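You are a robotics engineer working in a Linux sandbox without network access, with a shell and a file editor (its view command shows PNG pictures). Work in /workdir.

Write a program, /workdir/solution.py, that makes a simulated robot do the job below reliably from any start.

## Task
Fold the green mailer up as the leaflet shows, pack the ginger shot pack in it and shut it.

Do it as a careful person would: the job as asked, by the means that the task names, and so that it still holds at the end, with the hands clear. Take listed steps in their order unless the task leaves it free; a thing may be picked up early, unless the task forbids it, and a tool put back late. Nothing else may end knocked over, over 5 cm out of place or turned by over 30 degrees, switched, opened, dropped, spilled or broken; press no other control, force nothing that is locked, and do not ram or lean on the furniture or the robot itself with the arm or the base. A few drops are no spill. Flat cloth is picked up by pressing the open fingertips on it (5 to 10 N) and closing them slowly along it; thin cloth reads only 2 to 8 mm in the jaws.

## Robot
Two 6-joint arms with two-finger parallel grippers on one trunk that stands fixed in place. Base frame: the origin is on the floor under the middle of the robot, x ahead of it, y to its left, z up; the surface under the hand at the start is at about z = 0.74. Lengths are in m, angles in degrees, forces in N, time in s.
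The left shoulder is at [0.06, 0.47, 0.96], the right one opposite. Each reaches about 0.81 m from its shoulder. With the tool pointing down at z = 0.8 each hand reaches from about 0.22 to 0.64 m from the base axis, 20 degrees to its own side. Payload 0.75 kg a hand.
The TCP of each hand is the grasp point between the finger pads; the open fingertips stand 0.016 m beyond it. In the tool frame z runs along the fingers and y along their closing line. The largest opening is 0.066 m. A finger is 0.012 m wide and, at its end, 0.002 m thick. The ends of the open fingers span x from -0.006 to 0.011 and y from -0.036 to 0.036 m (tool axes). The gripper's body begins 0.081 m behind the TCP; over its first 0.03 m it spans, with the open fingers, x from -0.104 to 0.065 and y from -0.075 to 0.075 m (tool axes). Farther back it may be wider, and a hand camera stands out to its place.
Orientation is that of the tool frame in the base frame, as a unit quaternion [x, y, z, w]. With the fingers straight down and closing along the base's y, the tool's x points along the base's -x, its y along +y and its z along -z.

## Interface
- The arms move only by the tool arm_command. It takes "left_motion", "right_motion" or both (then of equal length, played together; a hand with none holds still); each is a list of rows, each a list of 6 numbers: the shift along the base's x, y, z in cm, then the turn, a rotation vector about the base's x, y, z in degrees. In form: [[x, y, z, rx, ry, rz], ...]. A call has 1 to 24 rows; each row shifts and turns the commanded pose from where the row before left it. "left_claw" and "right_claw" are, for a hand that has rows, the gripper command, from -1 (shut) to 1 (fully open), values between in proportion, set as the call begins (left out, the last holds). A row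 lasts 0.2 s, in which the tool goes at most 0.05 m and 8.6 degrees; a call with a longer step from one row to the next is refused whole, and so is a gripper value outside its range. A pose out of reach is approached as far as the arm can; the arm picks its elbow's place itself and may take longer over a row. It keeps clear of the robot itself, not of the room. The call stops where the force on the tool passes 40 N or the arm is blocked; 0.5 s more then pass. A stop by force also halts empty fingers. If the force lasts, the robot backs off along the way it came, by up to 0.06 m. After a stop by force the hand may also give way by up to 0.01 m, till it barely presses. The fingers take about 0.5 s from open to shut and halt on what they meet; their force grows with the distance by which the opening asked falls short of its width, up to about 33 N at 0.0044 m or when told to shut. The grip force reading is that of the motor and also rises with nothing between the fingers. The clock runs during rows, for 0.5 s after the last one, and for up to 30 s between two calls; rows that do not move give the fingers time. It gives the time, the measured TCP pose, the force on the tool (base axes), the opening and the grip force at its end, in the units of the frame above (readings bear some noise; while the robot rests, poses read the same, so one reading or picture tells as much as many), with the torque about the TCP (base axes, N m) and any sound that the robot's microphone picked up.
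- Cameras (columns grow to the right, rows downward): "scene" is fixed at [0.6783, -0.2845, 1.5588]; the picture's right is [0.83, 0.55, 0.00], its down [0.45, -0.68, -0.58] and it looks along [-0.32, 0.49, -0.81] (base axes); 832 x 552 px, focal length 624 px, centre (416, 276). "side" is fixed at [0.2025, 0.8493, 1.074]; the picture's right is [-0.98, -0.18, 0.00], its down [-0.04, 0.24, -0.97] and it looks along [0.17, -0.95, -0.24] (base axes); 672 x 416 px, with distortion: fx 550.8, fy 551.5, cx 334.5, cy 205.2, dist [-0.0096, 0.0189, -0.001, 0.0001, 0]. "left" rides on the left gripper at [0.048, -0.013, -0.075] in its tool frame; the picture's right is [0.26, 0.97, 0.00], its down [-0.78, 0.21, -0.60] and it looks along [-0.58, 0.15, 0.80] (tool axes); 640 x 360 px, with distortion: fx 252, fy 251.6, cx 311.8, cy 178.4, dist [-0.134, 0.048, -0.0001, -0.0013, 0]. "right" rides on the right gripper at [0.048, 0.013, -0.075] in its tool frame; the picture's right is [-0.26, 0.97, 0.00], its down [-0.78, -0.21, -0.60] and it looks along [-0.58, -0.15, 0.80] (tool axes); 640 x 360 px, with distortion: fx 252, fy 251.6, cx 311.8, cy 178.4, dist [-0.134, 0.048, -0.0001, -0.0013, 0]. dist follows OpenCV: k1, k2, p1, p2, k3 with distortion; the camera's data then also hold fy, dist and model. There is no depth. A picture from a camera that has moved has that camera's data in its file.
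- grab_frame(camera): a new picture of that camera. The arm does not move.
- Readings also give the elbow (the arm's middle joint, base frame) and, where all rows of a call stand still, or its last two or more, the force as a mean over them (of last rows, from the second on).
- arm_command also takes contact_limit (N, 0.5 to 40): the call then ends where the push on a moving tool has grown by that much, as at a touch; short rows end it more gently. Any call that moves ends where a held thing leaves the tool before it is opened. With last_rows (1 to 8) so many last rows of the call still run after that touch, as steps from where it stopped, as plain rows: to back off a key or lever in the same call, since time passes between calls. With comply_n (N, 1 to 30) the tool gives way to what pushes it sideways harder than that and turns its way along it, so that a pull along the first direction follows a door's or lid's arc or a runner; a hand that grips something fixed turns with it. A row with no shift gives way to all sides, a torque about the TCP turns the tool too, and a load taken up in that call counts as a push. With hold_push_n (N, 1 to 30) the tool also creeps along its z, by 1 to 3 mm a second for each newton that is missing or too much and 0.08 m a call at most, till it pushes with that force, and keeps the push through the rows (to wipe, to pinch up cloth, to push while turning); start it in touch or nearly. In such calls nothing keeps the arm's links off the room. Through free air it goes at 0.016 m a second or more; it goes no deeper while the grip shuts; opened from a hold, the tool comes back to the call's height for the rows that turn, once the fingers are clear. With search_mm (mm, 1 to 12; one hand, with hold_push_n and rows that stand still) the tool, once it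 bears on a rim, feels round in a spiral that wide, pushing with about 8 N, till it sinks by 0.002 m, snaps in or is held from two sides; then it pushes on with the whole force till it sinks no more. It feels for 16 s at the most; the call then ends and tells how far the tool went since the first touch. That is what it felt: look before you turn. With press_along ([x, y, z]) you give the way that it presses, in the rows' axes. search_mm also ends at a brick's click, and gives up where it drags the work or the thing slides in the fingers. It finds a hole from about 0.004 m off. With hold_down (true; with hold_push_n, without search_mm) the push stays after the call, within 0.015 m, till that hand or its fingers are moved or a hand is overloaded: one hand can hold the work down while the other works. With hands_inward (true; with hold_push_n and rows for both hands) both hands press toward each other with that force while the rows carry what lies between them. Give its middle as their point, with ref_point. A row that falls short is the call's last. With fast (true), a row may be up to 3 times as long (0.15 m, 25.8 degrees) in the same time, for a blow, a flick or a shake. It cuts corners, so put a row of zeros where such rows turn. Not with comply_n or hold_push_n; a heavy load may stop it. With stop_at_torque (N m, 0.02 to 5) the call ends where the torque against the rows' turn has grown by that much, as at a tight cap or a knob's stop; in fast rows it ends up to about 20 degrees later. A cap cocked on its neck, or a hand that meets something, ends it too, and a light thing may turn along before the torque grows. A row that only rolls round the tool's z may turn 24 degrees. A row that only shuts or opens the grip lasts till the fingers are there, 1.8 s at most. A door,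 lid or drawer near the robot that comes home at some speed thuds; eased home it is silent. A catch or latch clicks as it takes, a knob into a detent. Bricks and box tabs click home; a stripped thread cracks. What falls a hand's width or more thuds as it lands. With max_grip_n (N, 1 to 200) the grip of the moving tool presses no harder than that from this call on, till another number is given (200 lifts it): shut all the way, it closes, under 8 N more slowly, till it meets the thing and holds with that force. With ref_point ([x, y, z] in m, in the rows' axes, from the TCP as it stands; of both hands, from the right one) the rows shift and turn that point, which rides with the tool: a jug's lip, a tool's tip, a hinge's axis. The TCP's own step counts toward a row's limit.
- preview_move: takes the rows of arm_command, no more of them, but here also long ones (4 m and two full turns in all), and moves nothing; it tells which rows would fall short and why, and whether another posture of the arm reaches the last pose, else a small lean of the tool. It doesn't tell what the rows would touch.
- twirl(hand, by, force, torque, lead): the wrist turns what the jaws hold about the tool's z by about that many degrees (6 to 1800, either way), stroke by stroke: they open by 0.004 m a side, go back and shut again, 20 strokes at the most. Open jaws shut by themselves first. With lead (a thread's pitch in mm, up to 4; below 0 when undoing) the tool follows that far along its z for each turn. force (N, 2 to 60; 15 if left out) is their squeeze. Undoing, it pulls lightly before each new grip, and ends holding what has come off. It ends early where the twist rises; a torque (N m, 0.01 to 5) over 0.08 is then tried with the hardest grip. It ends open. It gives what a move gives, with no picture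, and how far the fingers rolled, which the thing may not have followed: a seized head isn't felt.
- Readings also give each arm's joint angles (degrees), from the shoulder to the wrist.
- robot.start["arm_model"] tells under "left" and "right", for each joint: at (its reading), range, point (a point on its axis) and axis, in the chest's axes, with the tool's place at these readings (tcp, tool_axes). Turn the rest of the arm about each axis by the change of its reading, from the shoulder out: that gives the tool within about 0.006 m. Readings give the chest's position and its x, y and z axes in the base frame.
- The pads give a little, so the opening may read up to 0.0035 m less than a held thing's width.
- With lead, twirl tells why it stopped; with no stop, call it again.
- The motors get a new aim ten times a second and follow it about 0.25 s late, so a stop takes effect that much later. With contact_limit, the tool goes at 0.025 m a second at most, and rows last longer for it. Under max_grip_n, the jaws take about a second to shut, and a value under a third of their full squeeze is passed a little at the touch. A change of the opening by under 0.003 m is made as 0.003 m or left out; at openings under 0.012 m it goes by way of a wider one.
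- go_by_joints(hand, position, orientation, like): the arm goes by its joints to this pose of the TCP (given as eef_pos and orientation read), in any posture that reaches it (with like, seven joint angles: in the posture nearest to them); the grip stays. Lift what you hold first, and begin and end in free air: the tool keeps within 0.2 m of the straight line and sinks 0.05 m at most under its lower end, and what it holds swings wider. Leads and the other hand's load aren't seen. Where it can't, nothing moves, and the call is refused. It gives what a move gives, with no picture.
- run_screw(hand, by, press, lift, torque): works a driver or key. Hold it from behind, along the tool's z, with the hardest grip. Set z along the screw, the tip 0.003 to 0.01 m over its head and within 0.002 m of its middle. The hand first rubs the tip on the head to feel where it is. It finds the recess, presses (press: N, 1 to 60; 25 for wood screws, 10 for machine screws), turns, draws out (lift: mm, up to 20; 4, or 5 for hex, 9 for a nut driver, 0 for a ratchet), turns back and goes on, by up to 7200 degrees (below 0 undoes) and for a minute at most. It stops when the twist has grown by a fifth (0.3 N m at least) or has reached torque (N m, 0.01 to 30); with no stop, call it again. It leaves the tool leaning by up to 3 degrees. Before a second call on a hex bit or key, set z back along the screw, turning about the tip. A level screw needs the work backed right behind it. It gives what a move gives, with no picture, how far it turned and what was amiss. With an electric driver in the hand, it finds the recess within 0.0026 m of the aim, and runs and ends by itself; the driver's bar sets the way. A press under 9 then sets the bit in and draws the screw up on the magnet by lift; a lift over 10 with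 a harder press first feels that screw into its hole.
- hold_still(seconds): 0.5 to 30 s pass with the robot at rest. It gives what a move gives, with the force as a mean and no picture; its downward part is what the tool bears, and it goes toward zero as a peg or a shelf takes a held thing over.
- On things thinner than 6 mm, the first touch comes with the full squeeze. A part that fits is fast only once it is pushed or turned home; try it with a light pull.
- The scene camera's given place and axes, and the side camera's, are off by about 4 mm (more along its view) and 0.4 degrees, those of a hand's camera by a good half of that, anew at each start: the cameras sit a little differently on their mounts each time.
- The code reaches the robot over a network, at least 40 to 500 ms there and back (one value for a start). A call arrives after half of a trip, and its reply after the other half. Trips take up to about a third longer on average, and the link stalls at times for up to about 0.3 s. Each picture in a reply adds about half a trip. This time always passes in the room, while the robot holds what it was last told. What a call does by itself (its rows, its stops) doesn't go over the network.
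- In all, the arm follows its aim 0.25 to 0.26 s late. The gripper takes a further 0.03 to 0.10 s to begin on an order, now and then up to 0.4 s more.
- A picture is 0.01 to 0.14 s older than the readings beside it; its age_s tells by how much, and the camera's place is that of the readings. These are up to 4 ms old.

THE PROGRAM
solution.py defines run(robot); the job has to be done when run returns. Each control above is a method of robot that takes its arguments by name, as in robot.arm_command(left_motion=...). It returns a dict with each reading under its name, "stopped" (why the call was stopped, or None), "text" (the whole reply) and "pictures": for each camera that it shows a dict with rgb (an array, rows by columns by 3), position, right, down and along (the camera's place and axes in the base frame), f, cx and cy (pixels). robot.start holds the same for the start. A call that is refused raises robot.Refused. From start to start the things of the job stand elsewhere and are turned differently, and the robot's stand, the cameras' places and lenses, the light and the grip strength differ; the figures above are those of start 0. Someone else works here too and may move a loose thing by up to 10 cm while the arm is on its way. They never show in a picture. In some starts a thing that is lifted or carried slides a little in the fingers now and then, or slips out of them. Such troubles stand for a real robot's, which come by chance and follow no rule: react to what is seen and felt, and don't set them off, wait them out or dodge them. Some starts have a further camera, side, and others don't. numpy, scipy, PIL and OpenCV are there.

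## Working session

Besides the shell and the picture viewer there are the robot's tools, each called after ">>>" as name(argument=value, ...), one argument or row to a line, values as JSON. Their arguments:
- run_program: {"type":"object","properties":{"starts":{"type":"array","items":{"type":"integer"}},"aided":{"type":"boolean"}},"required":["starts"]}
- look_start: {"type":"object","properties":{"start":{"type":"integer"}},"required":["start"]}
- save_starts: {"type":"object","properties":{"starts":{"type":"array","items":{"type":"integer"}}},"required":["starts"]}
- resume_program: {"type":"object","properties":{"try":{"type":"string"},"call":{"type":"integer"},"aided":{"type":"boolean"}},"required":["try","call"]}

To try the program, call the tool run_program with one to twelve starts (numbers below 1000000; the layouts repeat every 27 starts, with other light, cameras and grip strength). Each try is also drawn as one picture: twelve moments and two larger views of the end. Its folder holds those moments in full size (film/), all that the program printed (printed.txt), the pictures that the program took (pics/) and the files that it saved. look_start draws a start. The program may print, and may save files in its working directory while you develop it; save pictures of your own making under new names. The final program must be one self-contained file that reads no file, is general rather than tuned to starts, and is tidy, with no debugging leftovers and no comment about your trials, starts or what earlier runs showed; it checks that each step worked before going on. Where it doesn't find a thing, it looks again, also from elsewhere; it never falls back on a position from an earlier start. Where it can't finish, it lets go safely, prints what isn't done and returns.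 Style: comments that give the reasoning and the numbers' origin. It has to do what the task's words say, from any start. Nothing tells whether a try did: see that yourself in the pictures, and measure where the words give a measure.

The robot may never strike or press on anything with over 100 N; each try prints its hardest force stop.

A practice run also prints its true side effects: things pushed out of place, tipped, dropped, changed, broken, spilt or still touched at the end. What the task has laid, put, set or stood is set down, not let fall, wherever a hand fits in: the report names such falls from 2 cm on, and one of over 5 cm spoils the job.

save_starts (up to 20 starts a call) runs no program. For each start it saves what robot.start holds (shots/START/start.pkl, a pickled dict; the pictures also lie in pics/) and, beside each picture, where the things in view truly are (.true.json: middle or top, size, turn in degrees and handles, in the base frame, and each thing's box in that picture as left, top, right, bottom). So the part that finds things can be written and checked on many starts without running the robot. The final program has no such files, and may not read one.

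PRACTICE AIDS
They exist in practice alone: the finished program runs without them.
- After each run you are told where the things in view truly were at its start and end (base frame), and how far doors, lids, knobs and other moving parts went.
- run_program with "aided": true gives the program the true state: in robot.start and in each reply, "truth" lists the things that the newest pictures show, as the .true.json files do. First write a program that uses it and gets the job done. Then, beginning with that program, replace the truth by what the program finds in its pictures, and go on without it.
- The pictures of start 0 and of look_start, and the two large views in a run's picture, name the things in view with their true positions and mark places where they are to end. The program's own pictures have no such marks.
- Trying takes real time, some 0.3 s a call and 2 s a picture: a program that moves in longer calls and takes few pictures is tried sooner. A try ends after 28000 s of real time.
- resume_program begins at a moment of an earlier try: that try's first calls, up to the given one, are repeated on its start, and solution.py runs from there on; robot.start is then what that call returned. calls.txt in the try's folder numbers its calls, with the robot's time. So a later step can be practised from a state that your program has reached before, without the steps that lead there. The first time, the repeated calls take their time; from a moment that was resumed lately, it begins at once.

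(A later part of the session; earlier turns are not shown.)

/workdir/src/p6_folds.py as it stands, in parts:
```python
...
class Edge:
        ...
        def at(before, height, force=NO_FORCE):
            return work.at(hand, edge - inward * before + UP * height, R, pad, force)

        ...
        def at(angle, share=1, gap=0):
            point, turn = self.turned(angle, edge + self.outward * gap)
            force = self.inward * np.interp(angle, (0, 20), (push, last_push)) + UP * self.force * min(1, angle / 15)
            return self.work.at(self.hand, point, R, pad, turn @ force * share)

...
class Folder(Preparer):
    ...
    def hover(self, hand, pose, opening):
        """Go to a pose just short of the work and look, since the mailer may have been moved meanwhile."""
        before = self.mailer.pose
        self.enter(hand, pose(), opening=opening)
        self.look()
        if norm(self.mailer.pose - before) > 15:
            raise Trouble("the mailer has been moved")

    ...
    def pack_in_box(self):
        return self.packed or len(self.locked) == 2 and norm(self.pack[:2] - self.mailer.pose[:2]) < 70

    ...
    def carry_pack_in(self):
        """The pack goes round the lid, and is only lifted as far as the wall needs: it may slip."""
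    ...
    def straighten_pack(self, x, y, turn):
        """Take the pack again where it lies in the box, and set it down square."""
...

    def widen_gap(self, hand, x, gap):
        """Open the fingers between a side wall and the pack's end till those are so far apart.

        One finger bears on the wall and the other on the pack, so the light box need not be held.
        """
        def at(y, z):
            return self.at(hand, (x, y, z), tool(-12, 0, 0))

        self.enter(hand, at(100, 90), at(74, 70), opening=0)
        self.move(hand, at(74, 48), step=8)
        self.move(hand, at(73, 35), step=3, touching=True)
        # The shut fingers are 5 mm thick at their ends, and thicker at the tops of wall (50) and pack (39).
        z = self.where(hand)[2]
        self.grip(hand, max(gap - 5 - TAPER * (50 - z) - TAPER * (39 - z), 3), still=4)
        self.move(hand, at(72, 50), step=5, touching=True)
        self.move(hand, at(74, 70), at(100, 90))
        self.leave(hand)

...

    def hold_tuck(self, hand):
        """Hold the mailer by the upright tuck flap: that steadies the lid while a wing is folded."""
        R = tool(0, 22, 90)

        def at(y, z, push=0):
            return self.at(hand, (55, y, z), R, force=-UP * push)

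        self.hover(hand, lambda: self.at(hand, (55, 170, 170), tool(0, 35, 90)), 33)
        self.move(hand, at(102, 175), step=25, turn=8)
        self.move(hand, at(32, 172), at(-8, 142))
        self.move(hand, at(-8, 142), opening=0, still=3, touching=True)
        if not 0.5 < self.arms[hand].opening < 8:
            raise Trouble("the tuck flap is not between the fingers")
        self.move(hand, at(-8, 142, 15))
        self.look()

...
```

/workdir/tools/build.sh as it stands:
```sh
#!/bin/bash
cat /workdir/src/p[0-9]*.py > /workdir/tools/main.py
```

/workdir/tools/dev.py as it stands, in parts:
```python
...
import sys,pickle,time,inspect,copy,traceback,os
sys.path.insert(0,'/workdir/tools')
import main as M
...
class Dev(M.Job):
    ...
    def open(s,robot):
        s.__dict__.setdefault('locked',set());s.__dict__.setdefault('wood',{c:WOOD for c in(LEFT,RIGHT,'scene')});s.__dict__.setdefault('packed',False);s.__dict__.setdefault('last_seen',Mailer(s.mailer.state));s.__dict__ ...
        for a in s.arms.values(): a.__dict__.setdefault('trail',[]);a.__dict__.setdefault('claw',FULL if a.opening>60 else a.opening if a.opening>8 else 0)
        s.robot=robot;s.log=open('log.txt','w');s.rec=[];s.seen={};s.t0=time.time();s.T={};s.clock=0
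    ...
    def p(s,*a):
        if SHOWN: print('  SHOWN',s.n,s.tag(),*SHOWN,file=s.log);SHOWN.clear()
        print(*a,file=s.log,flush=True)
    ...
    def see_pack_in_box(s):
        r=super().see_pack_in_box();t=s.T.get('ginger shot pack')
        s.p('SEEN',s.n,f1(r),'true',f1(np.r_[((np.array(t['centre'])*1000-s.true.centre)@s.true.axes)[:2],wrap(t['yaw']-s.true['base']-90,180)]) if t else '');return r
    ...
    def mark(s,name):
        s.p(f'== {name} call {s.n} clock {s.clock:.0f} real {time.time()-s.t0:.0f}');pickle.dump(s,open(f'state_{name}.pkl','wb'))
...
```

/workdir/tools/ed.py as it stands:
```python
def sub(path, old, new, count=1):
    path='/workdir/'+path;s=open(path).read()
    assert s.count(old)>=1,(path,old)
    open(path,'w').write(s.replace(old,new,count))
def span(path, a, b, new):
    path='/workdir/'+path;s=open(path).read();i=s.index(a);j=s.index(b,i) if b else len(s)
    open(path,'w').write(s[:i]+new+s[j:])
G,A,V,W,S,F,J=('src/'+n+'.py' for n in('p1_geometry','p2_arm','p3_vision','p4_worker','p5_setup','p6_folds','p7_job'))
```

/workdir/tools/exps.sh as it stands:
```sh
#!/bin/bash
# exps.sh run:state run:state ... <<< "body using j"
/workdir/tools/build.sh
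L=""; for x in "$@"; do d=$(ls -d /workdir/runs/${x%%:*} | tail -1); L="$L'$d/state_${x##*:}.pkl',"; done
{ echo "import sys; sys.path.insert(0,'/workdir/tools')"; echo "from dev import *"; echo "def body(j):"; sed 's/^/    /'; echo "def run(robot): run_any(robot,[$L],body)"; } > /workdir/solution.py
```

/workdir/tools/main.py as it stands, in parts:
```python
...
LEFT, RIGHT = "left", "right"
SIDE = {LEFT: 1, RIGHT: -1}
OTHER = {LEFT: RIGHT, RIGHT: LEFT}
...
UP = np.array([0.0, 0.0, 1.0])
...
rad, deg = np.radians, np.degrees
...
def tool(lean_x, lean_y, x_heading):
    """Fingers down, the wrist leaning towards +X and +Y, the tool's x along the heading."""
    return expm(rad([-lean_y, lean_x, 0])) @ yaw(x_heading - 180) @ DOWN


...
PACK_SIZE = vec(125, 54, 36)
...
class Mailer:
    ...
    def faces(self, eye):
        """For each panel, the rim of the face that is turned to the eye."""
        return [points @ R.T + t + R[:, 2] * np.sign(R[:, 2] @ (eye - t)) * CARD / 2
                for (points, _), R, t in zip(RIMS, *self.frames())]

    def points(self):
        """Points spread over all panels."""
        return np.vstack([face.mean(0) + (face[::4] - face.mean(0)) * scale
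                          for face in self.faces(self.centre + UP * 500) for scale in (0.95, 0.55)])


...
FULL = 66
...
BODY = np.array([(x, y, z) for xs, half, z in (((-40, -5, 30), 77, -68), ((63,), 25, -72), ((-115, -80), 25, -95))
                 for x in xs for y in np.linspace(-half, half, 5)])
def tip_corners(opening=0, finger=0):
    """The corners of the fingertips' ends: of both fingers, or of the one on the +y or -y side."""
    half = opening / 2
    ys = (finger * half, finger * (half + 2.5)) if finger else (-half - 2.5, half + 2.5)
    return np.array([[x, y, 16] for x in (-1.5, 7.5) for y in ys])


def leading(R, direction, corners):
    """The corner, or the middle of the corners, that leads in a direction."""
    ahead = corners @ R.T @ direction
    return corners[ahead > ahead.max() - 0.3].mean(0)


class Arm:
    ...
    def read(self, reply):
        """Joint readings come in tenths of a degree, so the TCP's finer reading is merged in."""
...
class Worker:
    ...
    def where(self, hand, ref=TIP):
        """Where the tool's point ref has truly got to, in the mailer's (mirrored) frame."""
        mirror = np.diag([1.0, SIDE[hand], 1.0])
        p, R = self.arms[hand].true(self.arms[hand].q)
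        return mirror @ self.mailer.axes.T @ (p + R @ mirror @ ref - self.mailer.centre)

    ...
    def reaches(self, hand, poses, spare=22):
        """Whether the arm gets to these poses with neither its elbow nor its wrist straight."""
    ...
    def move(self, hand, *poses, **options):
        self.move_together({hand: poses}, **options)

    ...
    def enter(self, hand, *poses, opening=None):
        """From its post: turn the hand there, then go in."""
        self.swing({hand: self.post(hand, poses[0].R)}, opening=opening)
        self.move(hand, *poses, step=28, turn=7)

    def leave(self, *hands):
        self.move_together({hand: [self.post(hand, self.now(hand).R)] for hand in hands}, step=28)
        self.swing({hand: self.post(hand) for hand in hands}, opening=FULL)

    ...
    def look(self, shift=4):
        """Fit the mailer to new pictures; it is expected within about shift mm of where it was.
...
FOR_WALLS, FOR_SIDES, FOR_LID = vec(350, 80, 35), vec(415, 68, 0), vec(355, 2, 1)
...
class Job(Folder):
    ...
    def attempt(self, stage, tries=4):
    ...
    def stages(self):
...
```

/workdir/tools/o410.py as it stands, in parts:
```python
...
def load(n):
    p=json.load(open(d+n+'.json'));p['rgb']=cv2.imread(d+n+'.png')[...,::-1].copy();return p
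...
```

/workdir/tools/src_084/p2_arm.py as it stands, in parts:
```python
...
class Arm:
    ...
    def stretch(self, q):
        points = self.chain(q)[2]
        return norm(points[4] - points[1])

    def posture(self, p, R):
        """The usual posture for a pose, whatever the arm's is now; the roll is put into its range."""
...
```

>>> resume_program(
  try="084_start297",
  call=507,
  aided=true,
)

```text
start 297: the program ran to its end; ended at 1062 s after 96 calls; force stops 0; side effects: none; picture: runs/095_start297/film.png
truly, at the start (base frame, m): green mailer middle [0.283, 0.094, 0.741], turned -70.0 degrees; ginger shot pack middle [0.393, -0.127, 0.758], turned 5.0 degrees; green mailer inside top [0.287, 0.096, 0.743], turned -70.0 degrees; green mailer back wall middle [0.355, 0.121, 0.741], turned to -0.0 degrees (shut 90.0, open 0.0); green mailer left back ear middle [0.316, 0.221, 0.741], turned to 0.0 degrees (shut 90.0, open 0.0); green mailer left outer wall middle [0.244, 0.2, 0.741], turned to -0.0 degrees (shut 90.0, open 0.0); green mailer right front ear middle [0.25, -0.032, 0.741], turned to -0.0 degrees (shut 90.0, open 0.0); green mailer right wall top middle [0.332, -0.037, 0.741], turned to 0.0 degrees (shut 90.0, open 0.0); green mailer lid middle [0.425, 0.147, 0.741], turned to -0.0 degrees (shut 90.0, open 0.0); green mailer right inner wall middle [0.341, -0.062, 0.741], turned to 0.0 degrees (shut 90.0, open 0.0); green mailer right outer wall middle [0.322, -0.011, 0.741], turned to 0.0 degrees (shut 90.0, open 0.0); green mailer left wall top middle [0.234, 0.226, 0.741], turned to 0.0 degrees (shut 90.0, open 0.0); green mailer left lid wing middle [0.393, 0.236, 0.741], turned to 0.0 degrees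 (shut 90.0, open 0.0); green mailer front wall middle [0.211, 0.068, 0.741], turned to 0.0 degrees (shut 90.0, open 0.0); green mailer left inner wall middle [0.225, 0.251, 0.741], turned to 0.0 degrees (shut 90.0, open 0.0); green mailer left front ear middle [0.175, 0.169, 0.741], turned to -0.0 degrees (shut 90.0, open 0.0)
truly, at the end (base frame, m): green mailer middle [0.358, -0.033, 0.741], turned -91.0 degrees; ginger shot pack middle [0.361, -0.027, 0.761], turned 89.0 degrees; green mailer inside top [0.362, -0.033, 0.743], turned -91.0 degrees; green mailer lid middle [0.412, -0.034, 0.84], turned to -1.0 degrees (shut 90.0, open 0.0); green mailer right wall top middle [0.357, -0.118, 0.79], turned to 82.8 degrees (shut 90.0, open 0.0); green mailer front wall middle [0.305, -0.032, 0.765], turned to 89.5 degrees (shut 90.0, open 0.0); green mailer tuck flap middle [0.414, -0.034, 0.912], turned to 0.9 degrees (shut 90.0, open 0.0); green mailer right lid wing middle [0.41, -0.128, 0.842], turned to 1.4 degrees (shut 90.0, open 0.0); green mailer right inner wall middle [0.357, -0.115, 0.767], turned to 96.3 degrees (shut 90.0, open 0.0); green mailer right front ear middle [0.326, -0.118, 0.764], turned to 89.4 degrees (shut 90.0, open 0.0); green mailer right outer wall middle [0.356, -0.122, 0.766], turned to 89.4 degrees (shut 90.0, open 0.0); green mailer back wall middle [0.41, -0.034, 0.766], turned to 89.4 degrees (shut 90.0, open 0.0); green mailer right back ear middle [0.387, -0.119, 0.764], turned to 89.4 degrees (shut 90.0, open 0.0); green mailer left wall top middle [0.359, 0.052, 0.79], turned to 88.7 degrees (shut 90.0, open 0.0); green mailer left inner wall middle [0.359, 0.048, 0.766], turned to 90.4 degrees (shut 90.0, open 0.0);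 green mailer left lid wing middle [0.413, 0.06, 0.842], turned to 1.2 degrees (shut 90.0, open 0.0)
truly, parts that move: green mailer back wall turns from 90 (shut) to 0 (open) degrees: -0 at the start, -0 to 89.4 on the way, 89.4 at the end; green mailer left back ear turns from 90 (shut) to 0 (open) degrees: 0 at the start, 0 to 89.4 on the way, 89.4 at the end; green mailer left outer wall turns from 90 (shut) to 0 (open) degrees: -0 at the start, -0 to 89.4 on the way, 89.4 at the end; green mailer right front ear turns from 90 (shut) to 0 (open) degrees: -0 at the start, -0 to 89.4 on the way, 89.4 at the end; green mailer right wall top turns from 90 (shut) to 0 (open) degrees: 0 at the start, 0 to 82.8 on the way, 82.8 at the end; green mailer lid turns from 90 (shut) to 0 (open) degrees: -0 at the start, -1 to 0.6 on the way, -1 at the end; green mailer right inner wall turns from 90 (shut) to 0 (open) degrees: 0 at the start, 0 to 96.3 on the way, 96.3 at the end; green mailer right outer wall turns from 90 (shut) to 0 (open) degrees: 0 at the start, 0 to 89.4 on the way, 89.4 at the end
```

>>> resume_program(
  try="084_start322",
  call=532,
  aided=true,
)

```text
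start 322: the program ran to its end; ended at 1026 s after 11 calls; force stops 0; side effects: none; picture: runs/096_start322/film.png
truly, at the start (base frame, m): green mailer middle [0.284, 0.126, 0.741], turned -80.0 degrees; ginger shot pack middle [0.513, -0.018, 0.758], turned 21.0 degrees; green mailer inside top [0.288, 0.127, 0.743], turned -80.0 degrees; green mailer left lid wing middle [0.418, 0.246, 0.741], turned to 0.0 degrees (shut 90.0, open 0.0); green mailer left back ear middle [0.339, 0.246, 0.741], turned to 0.0 degrees (shut 90.0, open 0.0); green mailer tuck flap middle [0.503, 0.166, 0.741], turned to 0.0 degrees (shut 90.0, open 0.0); green mailer lid middle [0.433, 0.154, 0.741], turned to -0.0 degrees (shut 90.0, open 0.0); green mailer right wall top middle [0.309, -0.011, 0.741], turned to 0.0 degrees (shut 90.0, open 0.0); green mailer back wall middle [0.36, 0.14, 0.741], turned to -0.0 degrees (shut 90.0, open 0.0); green mailer right inner wall middle [0.314, -0.038, 0.741], turned to 0.0 degrees (shut 90.0, open 0.0); green mailer left inner wall middle [0.254, 0.29, 0.741], turned to 0.0 degrees (shut 90.0, open 0.0); green mailer right outer wall middle [0.304, 0.016, 0.741], turned to 0.0 degrees (shut 90.0, open 0.0); green mailer left wall top middle [0.259, 0.264, 0.741], turned to 0.0 degrees (shut 90.0, open 0.0); green mailer right front ear middle [0.23, 0.007, 0.741], turned to -0.0 degrees (shut 90.0, open 0.0); green mailer left outer wall middle [0.264, 0.237, 0.741], turned to -0.0 degrees (shut 90.0, open 0.0); green mailer right back ear middle [0.378, 0.034, 0.741], turned to 0.0 degrees (shut 90.0, open 0.0)
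truly, at the end (base frame, m): green mailer middle [0.353, -0.008, 0.741], turned -90.0 degrees; ginger shot pack middle [0.271, -0.284, 0.758], turned 90.0 degrees; green mailer inside top [0.357, -0.008, 0.743], turned -90.0 degrees; pineapple cube middle [0.355, -0.285, 0.764], turned -97.0 degrees; pineapple cube middle [0.36, -0.225, 0.764], turned -111.0 degrees; pineapple cube middle [0.363, -0.347, 0.764], turned -95.0 degrees; small chopping board middle [0.395, -0.285, 0.746], turned -90.0 degrees; green mailer left lid wing middle [0.406, 0.086, 0.842], turned to 1.1 degrees (shut 90.0, open 0.0); kale wad middle [0.427, -0.257, 0.764], turned -98.0 degrees; green mailer left wall top middle [0.353, 0.077, 0.79], turned to 86.7 degrees (shut 90.0, open 0.0); kale wad middle [0.435, -0.315, 0.764], turned -110.0 degrees; green mailer left outer wall middle [0.353, 0.081, 0.766], turned to 89.4 degrees (shut 90.0, open 0.0); green mailer left inner wall middle [0.353, 0.074, 0.766], turned to 92.5 degrees (shut 90.0, open 0.0); kale wad middle [0.431, -0.2, 0.764], turned -85.0 degrees; green mailer left back ear middle [0.383, 0.077, 0.764], turned to 89.4 degrees (shut 90.0, open 0.0); ginger nub middle [0.431, -0.37, 0.763], turned -82.0 degrees
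truly, parts that move: green mailer left lid wing turns from 90 (shut) to 0 (open) degrees: 0 at the start, 0 to 1.1 on the way, 1.1 at the end; green mailer left back ear turns from 90 (shut) to 0 (open) degrees: 0 at the start, 0 to 89.4 on the way, 89.4 at the end; green mailer tuck flap turns from 90 (shut) to 0 (open) degrees: 0 at the start, 0 to 0 on the way, 0 at the end; green mailer lid turns from 90 (shut) to 0 (open) degrees: -0 at the start, -0 to -0 on the way, -0 at the end; green mailer right wall top turns from 90 (shut) to 0 (open) degrees: 0 at the start, 0 to 93.4 on the way, 93.4 at the end; green mailer back wall turns from 90 (shut) to 0 (open) degrees: -0 at the start, -0 to -0 on the way, -0 at the end; green mailer right inner wall turns from 90 (shut) to 0 (open) degrees: 0 at the start, 0 to 85.7 on the way, 85.7 at the end; green mailer left inner wall turns from 90 (shut) to 0 (open) degrees: 0 at the start, 0 to 92.5 on the way, 92.5 at the end
```

```bash
cd /workdir; for d in $(ls -d runs/* | tail -2); do echo $d; grep "^X\|^SEEN\|^TR\|Error\|Trouble" $d/log.txt; done
```

```text
runs/095_start297
SEEN 528 3.7,6.0,-0.0 true 3.4,6.8,0.3
X left 74 35 at 2.4,72.9,34.7 box -1.5,-0.5,0.1 pack 3.4,6.8,0.2,0.0
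X left 72 35 at 3.3,71.7,34.1 box -1.5,-0.5,0.1 pack 3.4,6.8,0.2,0.0
X left 70 35 at 4.2,70.6,34.7 box -1.5,-0.5,0.1 pack 3.4,6.8,0.2,0.0
X left 68 35 at 4.9,69.4,34.7 box -0.7,-1.7,0.0 pack 3.6,6.9,0.3,0.0
X left 66 35 at 5.3,68.0,34.8 box -0.7,-2.7,-0.0 pack 3.6,7.0,0.4,0.0
X left 64 35 at 5.9,65.1,34.7 box -0.3,-5.7,0.1 pack 3.2,7.0,-0.8,0.0
X left 62 35 at 6.2,63.7,34.7 box -0.2,-7.1,-0.4 pack 3.0,7.4,-0.3,0.0
X left 60 35 at 6.3,61.5,34.7 box 0.1,-9.4,-0.2 pack 2.8,6.7,-0.4,0.0
X left 58 35 at 6.5,60.1,34.6 box 0.2,-11.0,-0.2 pack 3.6,7.3,-0.5,0.0
SEEN 553 1.2,6.0,-0.2 true 2.8,7.1,-0.2
X left 74 35 at 1.0,72.8,36.4 box -3.7,-1.5,-0.2 pack 2.8,7.1,-0.2,0.0
X left 72 35 at 0.7,72.6,35.2 box -3.7,-1.4,-0.1 pack 2.8,7.0,-0.3,0.0
X left 70 35 at 0.9,70.2,34.8 box -3.7,-1.4,-0.1 pack 2.8,7.0,-0.3,0.0
X left 68 35 at 1.5,68.9,34.7 box -3.4,-2.1,-0.3 pack 3.5,6.6,-0.1,0.0
X left 66 35 at 1.4,67.8,34.9 box -3.4,-3.3,-0.4 pack 3.5,6.8,-0.1,0.0
X left 64 35 at 1.8,65.4,34.7 box -3.2,-5.5,-0.4 pack 3.3,7.1,-0.0,0.0
X left 62 35 at 2.3,63.0,34.5 box -2.9,-7.8,-0.1 pack 3.0,7.3,-0.3,0.0
X left 60 35 at 2.2,62.0,34.6 box -2.6,-8.9,-0.0 pack 2.8,7.5,-0.4,0.0
X left 58 35 at 2.0,58.1,34.6 box -2.7,-12.8,-0.1 pack 2.9,7.3,-0.4,0.0
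SEEN 578 2.6,5.6,-0.1 true 3.1,7.4,-0.4
X left 74 35 at 1.1,72.8,36.2 box -2.4,-1.1,-0.2 pack 3.2,7.3,-0.2,0.0
X left 72 35 at 2.3,71.5,33.9 box -2.4,-1.1,-0.2 pack 3.2,7.3,-0.2,0.0
X left 70 35 at 2.9,70.5,34.1 box -2.4,-1.1,-0.2 pack 3.2,7.3,-0.2,0.0
X left 68 35 at 3.5,69.2,34.5 box -2.4,-1.1,-0.2 pack 3.2,6.3,-0.2,0.0
X left 66 35 at 3.8,67.9,34.6 box -2.2,-2.4,-0.0 pack 3.0,6.6,-0.3,0.0
X left 64 35 at 4.3,66.0,34.4 box -1.8,-4.1,-0.2 pack 3.6,6.3,-0.2,0.0
X left 62 35 at 4.9,64.2,34.4 box -1.4,-6.4,-0.1 pack 3.2,6.6,-0.3,0.0
X left 60 35 at 4.9,62.1,34.5 box -1.4,-8.4,-0.1 pack 3.2,6.6,-0.3,0.0
X left 58 35 at 4.7,60.3,34.4 box -1.2,-10.2,-0.1 pack 3.0,6.5,-0.3,0.0
SEEN 603 2.0,4.7,-0.1 true 3.2,6.1,-0.1
runs/096_start322
    raise Trouble("the pack has slipped out of the fingers")
main.Trouble: the pack has slipped out of the fingers
```

```bash
cd /workdir; sed -n 1,6p src/p6_folds.py; sed -n 86,126p src/p6_folds.py; sed -n 333,385p src/p6_folds.py; grep -n -A12 "^def tool" src/p1_geometry.py; grep -h "^SEEN.*true [-0-9]" runs/08[0-9]*/log.txt runs/09*/log.txt runs/07*/log.txt | awk '{split($3,a,",");split($5,b,",");print a[1]-b[1],a[2]-b[2],a[3]-b[3],b[2]}' | python3 -c "
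import sys,numpy as np
a=np.array([l.split() for l in sys.stdin],float);print(len(a),np.median(a,0),a.std(0));print(np.sort(a[:,1]).round(1))"
```

```text
# ---------------------------------------------------------------- folding
#
# What the numbers rest on: a crease yields at about 12 degrees under 1 N m for each metre of its
# length, and keeps half of the angle it was taken to, or 0.6 of it if held there for 5 s. So a
# wall that is to stand at 85 degrees is taken to 145. That moment would slide or tip the light
# mailer, so the other hand always holds it.
class Folder(Preparer):
    """The folds, one method for each."""

    def hover(self, hand, pose, opening):
        """Go to a pose just short of the work and look, since the mailer may have been moved meanwhile."""
        before = self.mailer.pose
        self.enter(hand, pose(), opening=opening)
        self.look()
        if norm(self.mailer.pose - before) > 15:
            raise Trouble("the mailer has been moved")

    def hold_down(self, hand, x, y, R, force, opening=0):
        """Press a panel that stays flat onto the table."""
        lowest = leading(R, -UP, tip_corners(opening))

        def at(z, push=0):
            return self.at(hand, (x, y, z), R, lowest, -UP * push)

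        self.hover(hand, lambda: at(80), opening)
        self.move(hand, at(60), at(20))
        self.move(hand, at(7), step=6)
        self.move(hand, at(3, force), step=3)

    def lift_off(self, hand, shift=(0, 10, 80)):
        self.move(hand, self.now(hand, UP * 10), self.now(hand, shift))

    def raise_edge(self, name, edge, R, top, push, last_push, least):
        """Lift a flat panel till it stays up by the least angle.

        The pad slips if it presses too little, and also if it presses so hard that the mailer gives way.
        """
        for extra in (0, 1.5, 3, -1.5):
            if self.mailer[name] >= least:
                return
            edge.lift(R, top, push + extra, last_push + extra)
            self.expect(name, least, 6)
            self.move(edge.hand, self.now(edge.hand, UP * 45 - edge.inward * 15))
            self.look()
        if self.mailer[name] < least * 0.75:
            raise Trouble(f"the {name} wall does not come off the table")

        self.move(hand, at(137, 35, 44), at(158, 62, 44), at(215, 75, 40))

    def straddle(self, hand, opening, y, z, lean_y=0, force=(0, 0)):
        """The jaws over the double wall; they lean to the front to keep the camera off the lid."""
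        return self.outer_pad(hand, opening, y, z, (-9, lean_y, 0), force)

    def roll_side(self, hand):
        """Roll the flap over the ears with the inner finger, and go down with the jaws round the double wall.

        The finger pushes close to the flap's two creases. So the first of them, which is to drive
        the tabs down into their slots, gets the larger moment and is bent farthest.
        """
        def back_of_finger(y, z, lean_y=27, x_heading=0, force=(0, 0)):
            return self.at(hand, (0, y, z), tool(-9, lean_y, x_heading), vec(3, 13, 16), vec(0, *force))

        if self.mailer[hand + " top"] + self.mailer[hand + " inner"] < 75:
            self.enter(hand, back_of_finger(190, 90, 18, 10), back_of_finger(190, 60, 18, 10), opening=24)
            self.move(hand, back_of_finger(165, 50, 20, 8), back_of_finger(128, 64, 25, 4))
            self.move(hand, back_of_finger(100, 69, force=(-2, 0)), back_of_finger(83, 68, force=(-4, 0)), step=8)
            self.move(hand, back_of_finger(76, 64, force=(-4, -2)), back_of_finger(71, 56, force=(-3, -5)), step=4)
        else:
            # A flap that was rolled before hangs too low for that: the outer finger raises the wall first.
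            self.enter(hand, self.straddle(hand, FULL, 140, 90, 24), opening=FULL)
            self.move(hand, self.straddle(hand, FULL, 132, 32, 27))
            self.move(hand, self.straddle(hand, FULL, 108, 38, 27, (-2, 0)),
                      self.straddle(hand, FULL, 92, 43, 27, (-4, 0)), step=6)
            self.move(hand, self.straddle(hand, 24, 92, 43, 27, (-4, 0)), opening=24, still=3)
        self.expect(hand + " top", 45, 12)
        self.expect(hand + " inner", 40, 20)
        way_down = (24, 36, 27, 7, 2), (24, 28, 20, 7, 2), (24, 21, 12, 5, 10), (27, 9, 0, 1, 1)
        for opening, z, lean_y, down, rows in way_down:
            pose = self.straddle(hand, opening, 92, z, lean_y, (-1, -down))
            self.move(hand, pose, step=4, opening=opening, still=rows)

    def latch_side(self, hand):
        """Squeeze the wall's foot to its thickness of 10 mm, where the tabs stand over their slots.

        If they do not click in at once, a harder squeeze gets them all the way, and a push takes them down.
        """
        for opening, down in ((10, 3), (7, 4), (7, 7), (5, 10)):
            self.move(hand, self.straddle(hand, 13, 90, 9), opening=opening, still=4, touching=True)
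            if self.arms[hand].opening > 12.5:
                # The tabs jam on the base; rolling the hand outwards lifts them.
                self.move(hand, self.straddle(hand, 15, 90, 11, 5, (5, 4)), turn=2, still=3)
            self.move(hand, self.straddle(hand, 10, 90, 12), still=2, touching=True)
            self.move(hand, self.straddle(hand, 10, 90, 5, force=(0, -down)), step=2, still=3)
            if self.clicks >= 2:
                break
        self.move(hand, self.straddle(hand, 14, 92, 6), opening=14, still=2, touching=True)
        self.move(hand, self.straddle(hand, 30, 100, 12), opening=30, still=2, step=30)
        self.move(hand, self.straddle(hand, 30, 100, 75, 5))
        for name, angle, spread in (("outer", 72, 12), ("top", 60, 10), ("inner", 85, 15)):
            self.expect(f"{hand} {name}", angle, spread)
82:def tool(lean_x, lean_y, x_heading):
83-    """Fingers down, the wrist leaning towards +X and +Y, the tool's x along the heading."""
84-    return expm(rad([-lean_y, lean_x, 0])) @ yaw(x_heading - 180) @ DOWN
85-
86-
87-def lookup(key, table):
88-    """Interpolate the other columns of a table by its first."""
89-    columns = np.array(table, float).T
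90-    return [np.interp(key, columns[0], column) for column in columns[1:]]
91-
92-
93-# ---------------------------------------------------------------- the mailer
94-
14 [ 0.15 -0.8   0.1   5.6 ] [0.87621636 0.64748335 0.41723091 9.54244278]
[-1.8 -1.7 -1.4 -1.4 -1.2 -1.1 -0.8 -0.8 -0.6 -0.5 -0.4 -0.2  0.2  0.4]
```

```bash
cd /workdir; cat tools/pk_test.py; cat > /tmp/e.py <<'E'
import sys; sys.path.insert(0,'/workdir/tools')
from ed import *
s=open('/workdir/'+F if not F.startswith('/') else F).read()
a=s.index("    def widen_gap("); b=s.index("    def hold_tuck(")
new='''    def nudge_pack(self, hand, x, last):
        """Push the pack's end with the shut fingertips, from the gap beside it, till they are at y = last.

        The light box would slide along, so the other hand presses on the opposite wall meanwhile. It
        leans outwards to keep the two grippers apart.
        """
        def in_gap(y, z):
            return self.at(hand, (x, y, z), tool(-12, 0, 0))

        def on_wall(y, z, push=0):
            R = tool(-12, 25, 0)
            return self.at(holder, (x, y, z), R, leading(R, -UP, tip_corners()), -UP * push)

        holder = OTHER[hand]
        self.hover(holder, lambda: on_wall(100, 90), 0)
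        self.move(holder, on_wall(85, 70), on_wall(85, 56), step=8)
        self.move(holder, on_wall(85, 51, 9), step=3)
        self.enter(hand, in_gap(100, 90), in_gap(74, 70), opening=0)
        self.move(hand, in_gap(74, 48), step=8)
        self.move(hand, in_gap(74, 35), step=3, touching=True)
        for y in np.arange(71, last - 8, -1.5):
            if self.where(hand)[1] < last + 0.75:
                break
            self.move(hand, in_gap(y, 35), touching=True)
        self.move(hand, in_gap(71, 50), step=5, touching=True)
        self.move(hand, in_gap(74, 70), in_gap(100, 90))
        self.move(holder, on_wall(85, 70), on_wall(100, 90))
        self.leave(LEFT, RIGHT)

    def put_pack_in(self):
        """Set the pack down in the box, and see to it that it lies in the middle.

        The lid's wings will come down 4.5 mm from its ends, the tuck flap 20 mm before it.
        """
        beside = partial(self.in_box, -16, -150, 100)
        lasts = {hand: PACK_SIZE[0] / 2 + 2.5 for hand in SIDE}     # the middle of the shut fingertips
        pushed = None
        if self.pack_in_box():
            self.enter(RIGHT, beside(), opening=FULL)
        else:
            self.carry_pack_in()
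        for leeway in (2.5, 3, 3, 3.5):
            x, y, turn = self.see_pack_in_box()
            room_in_front = x - 1.1 * abs(turn) > -14
            self.packed = room_in_front and abs(y) + 0.25 * abs(turn) < leeway
            if self.packed:
                break
            # Beyond x = 3 the back finger would land on the pack, and tip it.
            if x < 3 and (abs(turn) > 6 or not room_in_front):
                self.straighten_pack(x, y, turn)
                pushed = None
                continue
            if pushed:
                lasts[pushed] -= np.clip(y * SIDE[pushed], -4, 4)
            pushed = LEFT if y > 0 else RIGHT
            self.move(RIGHT, beside())
            self.leave(RIGHT)
            self.nudge_pack(pushed, min(x, 5), lasts[pushed])
            self.enter(RIGHT, beside(), opening=FULL)
        self.move(RIGHT, beside())

'''
open('/workdir/src/p6_folds.py','w').write(s[:a]+new+s[b:])
E
python3 /tmp/e.py; grep -n "^PACK_SIZE\|^SIDE" src/*; tools/build.sh
cat > /tmp/t.py <<'E'
import sys,pickle; sys.path.insert(0,'/workdir/tools')
from dev import *
for st in ('084_start297','084_start322','084_start302','084_start310'):
    j=pickle.load(open(f'/workdir/runs/{st}/state_8.pkl','rb'))
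    for d in ((0,0,0),(14,0,6),(-14,0,-6),(0,14,6),(0,-14,-6),(0,14,-6),(0,-14,6)):
        j.mailer=j.mailer.at(np.array(FOR_LID)+d);o=[]
        for hand in SIDE:
            R=tool(-12,25,0);h=OTHER[hand]
            H=[j.at(h,(4,y,z),R,leading(R,-UP,tip_corners())) for y,z in((100,90),(85,70),(85,51))]
            P=[j.at(hand,(4,y,z),tool(-12,0,0)) for y,z in((100,90),(74,70),(74,35),(62,35))]
            bd=lambda p:BODY@p.R.T+p.p
            card=cKDTree(np.vstack([j.mailer.points(),*j.mailer.faces(j.mailer.centre+UP*500)]))
            o+=[hand,j.reaches(h,H,5),j.reaches(hand,P,5),round(min(cKDTree(bd(H[-1])).query(bd(p))[0].min() for p in P)),round(min(card.query(bd(p))[0].min() for p in H)),round(min(card.query(bd(p))[0].min() for p in P))]
        print(st,d,*o)
E
python3 /tmp/t.py
```

```text
import sys,glob,pickle,io;sys.path.insert(0,'/workdir/tools')
from lk import *
for d in sorted(glob.glob('/workdir/runs/08[34]_*')):
    txt=open(d+'/log.txt').read()
    if 'PARK' not in txt: continue
    j=pickle.load(open(d+'/state_0.pkl','rb'));j.log=io.StringIO();rec=pickle.load(open(d+'/rec.pkl','rb'))
    r=[r for r in rec if r['n']<=j.n][-1];j.views=views(r)
    pack,shown=M.find_pack(j.views,*TABLE_AREA)
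    if shown<0.4: print(d[-12:],'not shown');continue
    j.pack=pack;t0=time.time()
    pl=M.Job.parking_place(j);t=time.time()-t0
    old=[l for l in txt.split('\n') if l.startswith('PARK')][0]
    if pl is None: print(d[-12:],'stay',old);continue
    pk,R=j.pack_grasp(pack,j.mailer)
    if pk is None: print(d[-12:],g(pack),'pull first',pl,old);continue
    a=j.arms[RIGHT];P=j.pack_pose(pk,R,70);a.goal=a.posture(P.p,P.R);j.play=lambda paths,**k:setattr(a,'goal',paths[RIGHT][-1][0])
    try: j.move(RIGHT,j.pack_pose(pl,R,70),step=20);j.move(RIGHT,j.pack_pose(pl,R,23));res='ok stretch %.0f'%a.stretch(a.goal)
    except Trouble as e: res=repr(e)
    print(d[-12:],g(pk),'->',pl,old,res,f'{t:.1f}s')
src/p1_geometry.py:26:SIDE = {LEFT: 1, RIGHT: -1}
src/p1_geometry.py:98:PACK_SIZE = vec(125, 54, 36)
084_start297 (0, 0, 0) left True True 44 15 6 right True True 44 15 7
084_start297 (14, 0, 6) left True True 44 15 6 right True True 44 15 7
084_start297 (-14, 0, -6) left True True 44 15 6 right True True 44 15 7
084_start297 (0, 14, 6) left True True 44 15 6 right False True 44 15 7
084_start297 (0, -14, -6) left True True 44 15 6 right True True 44 15 7
084_start297 (0, 14, -6) left True True 44 15 6 right True True 44 15 7
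084_start297 (0, -14, 6) left True True 44 15 6 right True True 44 15 7
084_start322 (0, 0, 0) left True True 44 15 6 right False True 44 15 6
084_start322 (14, 0, 6) left True True 44 15 6 right False True 44 15 6
084_start322 (-14, 0, -6) left True True 44 15 6 right True True 44 15 6
084_start322 (0, 14, 6) left True True 44 15 6 right False True 44 15 6
084_start322 (0, -14, -6) left True True 44 15 6 right True True 44 15 6
084_start322 (0, 14, -6) left True True 44 15 6 right True True 44 15 6
084_start322 (0, -14, 6) left True True 44 15 6 right False True 44 15 6
084_start302 (0, 0, 0) left True True 44 15 5 right True True 44 15 6
084_start302 (14, 0, 6) left True True 44 15 5 right False True 44 15 6
084_start302 (-14, 0, -6) left False True 44 15 5 right True True 44 15 6
084_start302 (0, 14, 6) left True True 44 15 5 right False True 44 15 6
084_start302 (0, -14, -6) left False True 44 15 5 right True True 44 15 6
084_start302 (0, 14, -6) left True True 44 15 5 right True True 44 15 6
084_start302 (0, -14, 6) left True True 44 15 5 right False True 44 15 6
084_start310 (0, 0, 0) left True True 44 15 6 right True True 44 15 6
084_start310 (14, 0, 6) left True True 44 15 6 right True True 44 15 6
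084_start310 (-14, 0, -6) left False True 44 15 6 right True True 44 15 6
084_start310 (0, 14, 6) left True True 44 15 6 right False True 44 15 6
084_start310 (0, -14, -6) left False True 44 15 6 right True True 44 15 6
084_start310 (0, 14, -6) left False True 44 15 6 right True True 44 15 6
084_start310 (0, -14, 6) left True True 44 15 6 right True True 44 15 6
```

```bash
cd /workdir; sed -n 115,140p src/p2_arm.py; cat > /tmp/t.py <<'E'
import sys,pickle; sys.path.insert(0,'/workdir/tools')
from dev import *
J=[pickle.load(open(f'/workdir/runs/{st}/state_8.pkl','rb')) for st in ('084_start297','084_start322','084_start302','084_start310')]
def test(R,pts):
    S=[];Q=[];C=[];bad=0
    for j in J:
      for d in ((0,0,0),(14,0,6),(-14,0,-6),(0,14,6),(0,-14,-6),(0,14,-6),(0,-14,6)):
        j.mailer=j.mailer.at(np.array(FOR_LID)+d)
        card=cKDTree(np.vstack([j.mailer.points(),*j.mailer.faces(j.mailer.centre+UP*500)]))
        for h in SIDE:
            for y,z in pts:
                p=j.at(h,(4,y,z),R);a=j.arms[h]
                try: q=a.posture(p.p,p.R);S.append(a.stretch(q));Q.append(deg(q[4]))
                except OutOfReach: bad+=1
                C.append(card.query(BODY@p.R.T+p.p)[0].min())
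    return bad,round(max(S)),round(min(Q)),round(min(C))
for l in((-12,0,0),(-16,0,0),(-20,0,0),(-12,0,-15),(-12,0,15)): print('push',l,test(tool(*l),((100,90),(74,70),(74,35),(62,35))))
for l in((-12,25,0),(-12,18,0),(-9,25,0),(-9,18,0),(-12,25,10),(-12,25,-10),(-15,18,0)): print('hold',l,test(tool(*l),((100,90),(85,70),(85,51))))
E
python3 /tmp/t.py
```

```text
        return q - c[:6]

    def check(self, q):
        """The posture within the joints' ranges. 12 degrees of roll may be missing: that hardly shifts the tips."""
        inside = np.clip(q, self.limits[:, 0] + 0.04, self.limits[:, 1] - 0.04)
        if (np.abs(inside - q) > (0, 0, 0, 0, 0, rad(12))).any():
            raise OutOfReach(f"the {self.hand} arm would run into a joint's stop")
        return inside

    def stretch(self, q):
        points = self.chain(q)[2]
        return norm(points[4] - points[1])

    def posture(self, p, R):
        """The usual posture for a pose, whatever the arm's is now; the roll is put into its range."""
        turn = np.arctan2(*(p - self.points[0])[1::-1]) - np.arctan2(*(self.p0 - self.points[0])[1::-1])
        q = self.q0 + np.r_[turn * self.axes[0, 2], np.zeros(5)]
        R0 = self.true(q)[1]
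        lean = np.cross(R0[:, 2], R[:, 2])
        lean *= np.arctan2(norm(lean), R0[:, 2] @ R[:, 2]) / max(norm(lean), 1e-9)
        q = self.solve(p, expm(lean) @ R0, q)
        q[5] += logm(R @ self.true(q)[1].T) @ self.chain(q)[3][5]
        q = self.solve(p, R, q)
        q[5] = wrap(q[5], 2 * np.pi)
        return self.check(q)

push (-12, 0, 0) (0, 499, 42, 5)
push (-16, 0, 0) (0, 493, 39, 12)
push (-20, 0, 0) (0, 488, 36, 19)
push (-12, 0, -15) (0, 498, 42, 4)
push (-12, 0, 15) (0, 500, 42, 4)
hold (-12, 25, 0) (0, 414, 11, 15)
hold (-12, 18, 0) (0, 431, 20, 14)
hold (-9, 25, 0) (0, 422, 14, 12)
hold (-9, 18, 0) (0, 438, 23, 11)
hold (-12, 25, 10) (0, 414, 11, 15)
hold (-12, 25, -10) (0, 413, 11, 15)
hold (-15, 18, 0) (0, 424, 18, 18)
```

```bash
cd /workdir; python3 - <<'E'
import sys; sys.path.insert(0,'/workdir/tools')
from ed import *
sub(F,"            return self.at(hand, (x, y, z), tool(-12, 0, 0))","            return self.at(hand, (x, y, z), tool(-17, 0, 0))")
sub(F,"R = tool(-12, 25, 0)","R = tool(-12, 20, 0)")
E
tools/exps.sh 084_start297:8 084_start322:8 084_start302:8 084_start310:8 <<'E'
off={507:7,532:-9,512:-7,536:9}[j.n]
j.look(shift=8)
tp=Dev.take_pack
def take(s):
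    R,b=tp(s);return R,b+off
Dev.take_pack=take
j.attempt(j.stages()[8],tries=3)
j.mark(9)
E
```

```text
(no output)
```

>>> resume_program(
  try="084_start297",
  call=507,
  aided=true,
)

```text
start 297: the program ran to its end; ended at 999 s after 57 calls; force stops 0; side effects: none; picture: runs/097_start297/film.png
truly, at the start (base frame, m): green mailer middle [0.283, 0.094, 0.741], turned -70.0 degrees; ginger shot pack middle [0.393, -0.127, 0.758], turned 5.0 degrees; green mailer inside top [0.287, 0.096, 0.743], turned -70.0 degrees; green mailer back wall middle [0.355, 0.121, 0.741], turned to -0.0 degrees (shut 90.0, open 0.0); green mailer left back ear middle [0.316, 0.221, 0.741], turned to 0.0 degrees (shut 90.0, open 0.0); green mailer left outer wall middle [0.244, 0.2, 0.741], turned to -0.0 degrees (shut 90.0, open 0.0); green mailer right front ear middle [0.25, -0.032, 0.741], turned to -0.0 degrees (shut 90.0, open 0.0); green mailer right wall top middle [0.332, -0.037, 0.741], turned to 0.0 degrees (shut 90.0, open 0.0); green mailer lid middle [0.425, 0.147, 0.741], turned to -0.0 degrees (shut 90.0, open 0.0); green mailer right inner wall middle [0.341, -0.062, 0.741], turned to 0.0 degrees (shut 90.0, open 0.0); green mailer right outer wall middle [0.322, -0.011, 0.741], turned to 0.0 degrees (shut 90.0, open 0.0); green mailer left wall top middle [0.234, 0.226, 0.741], turned to 0.0 degrees (shut 90.0, open 0.0); green mailer left lid wing middle [0.393, 0.236, 0.741], turned to 0.0 degrees (shut 90.0, open 0.0); green mailer front wall middle [0.211, 0.068, 0.741], turned to 0.0 degrees (shut 90.0, open 0.0); green mailer left inner wall middle [0.225, 0.251, 0.741], turned to 0.0 degrees (shut 90.0, open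 0.0); green mailer left front ear middle [0.175, 0.169, 0.741], turned to -0.0 degrees (shut 90.0, open 0.0)
truly, at the end (base frame, m): green mailer middle [0.354, -0.011, 0.741], turned -90.0 degrees; ginger shot pack middle [0.358, -0.008, 0.761], turned 89.0 degrees; green mailer inside top [0.358, -0.011, 0.743], turned -90.0 degrees; kale wad middle [0.381, -0.25, 0.764], turned -85.0 degrees; green mailer right lid wing middle [0.408, -0.105, 0.842], turned to 1.4 degrees (shut 90.0, open 0.0); green mailer left lid wing middle [0.409, 0.083, 0.842], turned to 1.2 degrees (shut 90.0, open 0.0); pineapple cube middle [0.31, -0.275, 0.764], turned -111.0 degrees; green mailer right wall top middle [0.354, -0.096, 0.79], turned to 82.8 degrees (shut 90.0, open 0.0); kale wad middle [0.377, -0.307, 0.764], turned -98.0 degrees; green mailer left wall top middle [0.354, 0.075, 0.79], turned to 88.7 degrees (shut 90.0, open 0.0); green mailer right outer wall middle [0.354, -0.099, 0.766], turned to 89.4 degrees (shut 90.0, open 0.0); green mailer left outer wall middle [0.354, 0.078, 0.766], turned to 89.4 degrees (shut 90.0, open 0.0); green mailer right inner wall middle [0.354, -0.092, 0.767], turned to 96.2 degrees (shut 90.0, open 0.0); green mailer right front ear middle [0.324, -0.096, 0.764], turned to 89.4 degrees (shut 90.0, open 0.0); pineapple cube middle [0.305, -0.335, 0.764], turned -97.0 degrees; green mailer left front ear middle [0.324, 0.075, 0.764], turned to 89.4 degrees (shut 90.0, open 0.0)
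truly, parts that move: green mailer back wall turns from 90 (shut) to 0 (open) degrees: -0 at the start, -0 to 89.4 on the way, 89.4 at the end; green mailer left back ear turns from 90 (shut) to 0 (open) degrees: 0 at the start, 0 to 89.4 on the way, 89.4 at the end; green mailer left outer wall turns from 90 (shut) to 0 (open) degrees: -0 at the start, -0 to 89.4 on the way, 89.4 at the end; green mailer right front ear turns from 90 (shut) to 0 (open) degrees: -0 at the start, -0 to 89.5 on the way, 89.4 at the end; green mailer right wall top turns from 90 (shut) to 0 (open) degrees: 0 at the start, 0 to 82.8 on the way, 82.8 at the end; green mailer lid turns from 90 (shut) to 0 (open) degrees: -0 at the start, -1.3 to 0.6 on the way, -1.3 at the end; green mailer right inner wall turns from 90 (shut) to 0 (open) degrees: 0 at the start, 0 to 96.3 on the way, 96.2 at the end; green mailer right outer wall turns from 90 (shut) to 0 (open) degrees: 0 at the start, 0 to 90 on the way, 89.4 at the end
```

>>> resume_program(
  try="084_start322",
  call=532,
  aided=true,
)

```text
start 322: the program ran to its end; ended at 1126 s after 75 calls; force stops 0; side effects: none; picture: runs/098_start322/film.png
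truly, at the start (base frame, m): green mailer middle [0.284, 0.126, 0.741], turned -80.0 degrees; ginger shot pack middle [0.513, -0.018, 0.758], turned 21.0 degrees; green mailer inside top [0.288, 0.127, 0.743], turned -80.0 degrees; green mailer left lid wing middle [0.418, 0.246, 0.741], turned to 0.0 degrees (shut 90.0, open 0.0); green mailer left back ear middle [0.339, 0.246, 0.741], turned to 0.0 degrees (shut 90.0, open 0.0); green mailer tuck flap middle [0.503, 0.166, 0.741], turned to 0.0 degrees (shut 90.0, open 0.0); green mailer lid middle [0.433, 0.154, 0.741], turned to -0.0 degrees (shut 90.0, open 0.0); green mailer right wall top middle [0.309, -0.011, 0.741], turned to 0.0 degrees (shut 90.0, open 0.0); green mailer back wall middle [0.36, 0.14, 0.741], turned to -0.0 degrees (shut 90.0, open 0.0); green mailer right inner wall middle [0.314, -0.038, 0.741], turned to 0.0 degrees (shut 90.0, open 0.0); green mailer left inner wall middle [0.254, 0.29, 0.741], turned to 0.0 degrees (shut 90.0, open 0.0); green mailer right outer wall middle [0.304, 0.016, 0.741], turned to 0.0 degrees (shut 90.0, open 0.0); green mailer left wall top middle [0.259, 0.264, 0.741], turned to 0.0 degrees (shut 90.0, open 0.0); green mailer right front ear middle [0.23, 0.007, 0.741], turned to -0.0 degrees (shut 90.0, open 0.0); green mailer left outer wall middle [0.264, 0.237, 0.741], turned to -0.0 degrees (shut 90.0, open 0.0); green mailer right back ear middle [0.378, 0.034, 0.741], turned to 0.0 degrees (shut 90.0, open 0.0)
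truly, at the end (base frame, m): green mailer middle [0.345, -0.008, 0.741], turned -91.0 degrees; ginger shot pack middle [0.353, -0.009, 0.761], turned 89.0 degrees; pineapple cube middle [0.36, -0.225, 0.764], turned -111.0 degrees; green mailer right lid wing middle [0.397, -0.103, 0.842], turned to 1.4 degrees (shut 90.0, open 0.0); green mailer left lid wing middle [0.401, 0.085, 0.842], turned to 1.1 degrees (shut 90.0, open 0.0); pineapple cube middle [0.355, -0.285, 0.764], turned -97.0 degrees; green mailer left wall top middle [0.347, 0.077, 0.79], turned to 86.7 degrees (shut 90.0, open 0.0); kale wad middle [0.431, -0.2, 0.764], turned -85.0 degrees; green mailer right wall top middle [0.343, -0.093, 0.789], turned to 93.4 degrees (shut 90.0, open 0.0); kale wad middle [0.427, -0.257, 0.764], turned -98.0 degrees; small chopping board middle [0.395, -0.285, 0.746], turned -90.0 degrees; green mailer left outer wall middle [0.347, 0.081, 0.766], turned to 89.4 degrees (shut 90.0, open 0.0); green mailer right outer wall middle [0.343, -0.096, 0.766], turned to 89.4 degrees (shut 90.0, open 0.0); green mailer left front ear middle [0.317, 0.078, 0.764], turned to 89.4 degrees (shut 90.0, open 0.0); green mailer left inner wall middle [0.347, 0.073, 0.766], turned to 92.5 degrees (shut 90.0, open 0.0); green mailer right inner wall middle [0.343, -0.089, 0.765], turned to 85.8 degrees (shut 90.0, open 0.0)
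truly, parts that move: green mailer left lid wing turns from 90 (shut) to 0 (open) degrees: 0 at the start, 0 to 1.1 on the way, 1.1 at the end; green mailer left back ear turns from 90 (shut) to 0 (open) degrees: 0 at the start, 0 to 89.5 on the way, 89.4 at the end; green mailer tuck flap turns from 90 (shut) to 0 (open) degrees: 0 at the start, 0 to 0.9 on the way, 0.9 at the end; green mailer lid turns from 90 (shut) to 0 (open) degrees: -0 at the start, -1.1 to 0.7 on the way, -1.1 at the end; green mailer right wall top turns from 90 (shut) to 0 (open) degrees: 0 at the start, 0 to 93.4 on the way, 93.4 at the end; green mailer back wall turns from 90 (shut) to 0 (open) degrees: -0 at the start, -0 to 89.5 on the way, 89.5 at the end; green mailer right inner wall turns from 90 (shut) to 0 (open) degrees: 0 at the start, 0 to 85.8 on the way, 85.8 at the end; green mailer left inner wall turns from 90 (shut) to 0 (open) degrees: 0 at the start, 0 to 92.5 on the way, 92.5 at the end
While putting the pack in: the pack has slipped out of the fingers.
```

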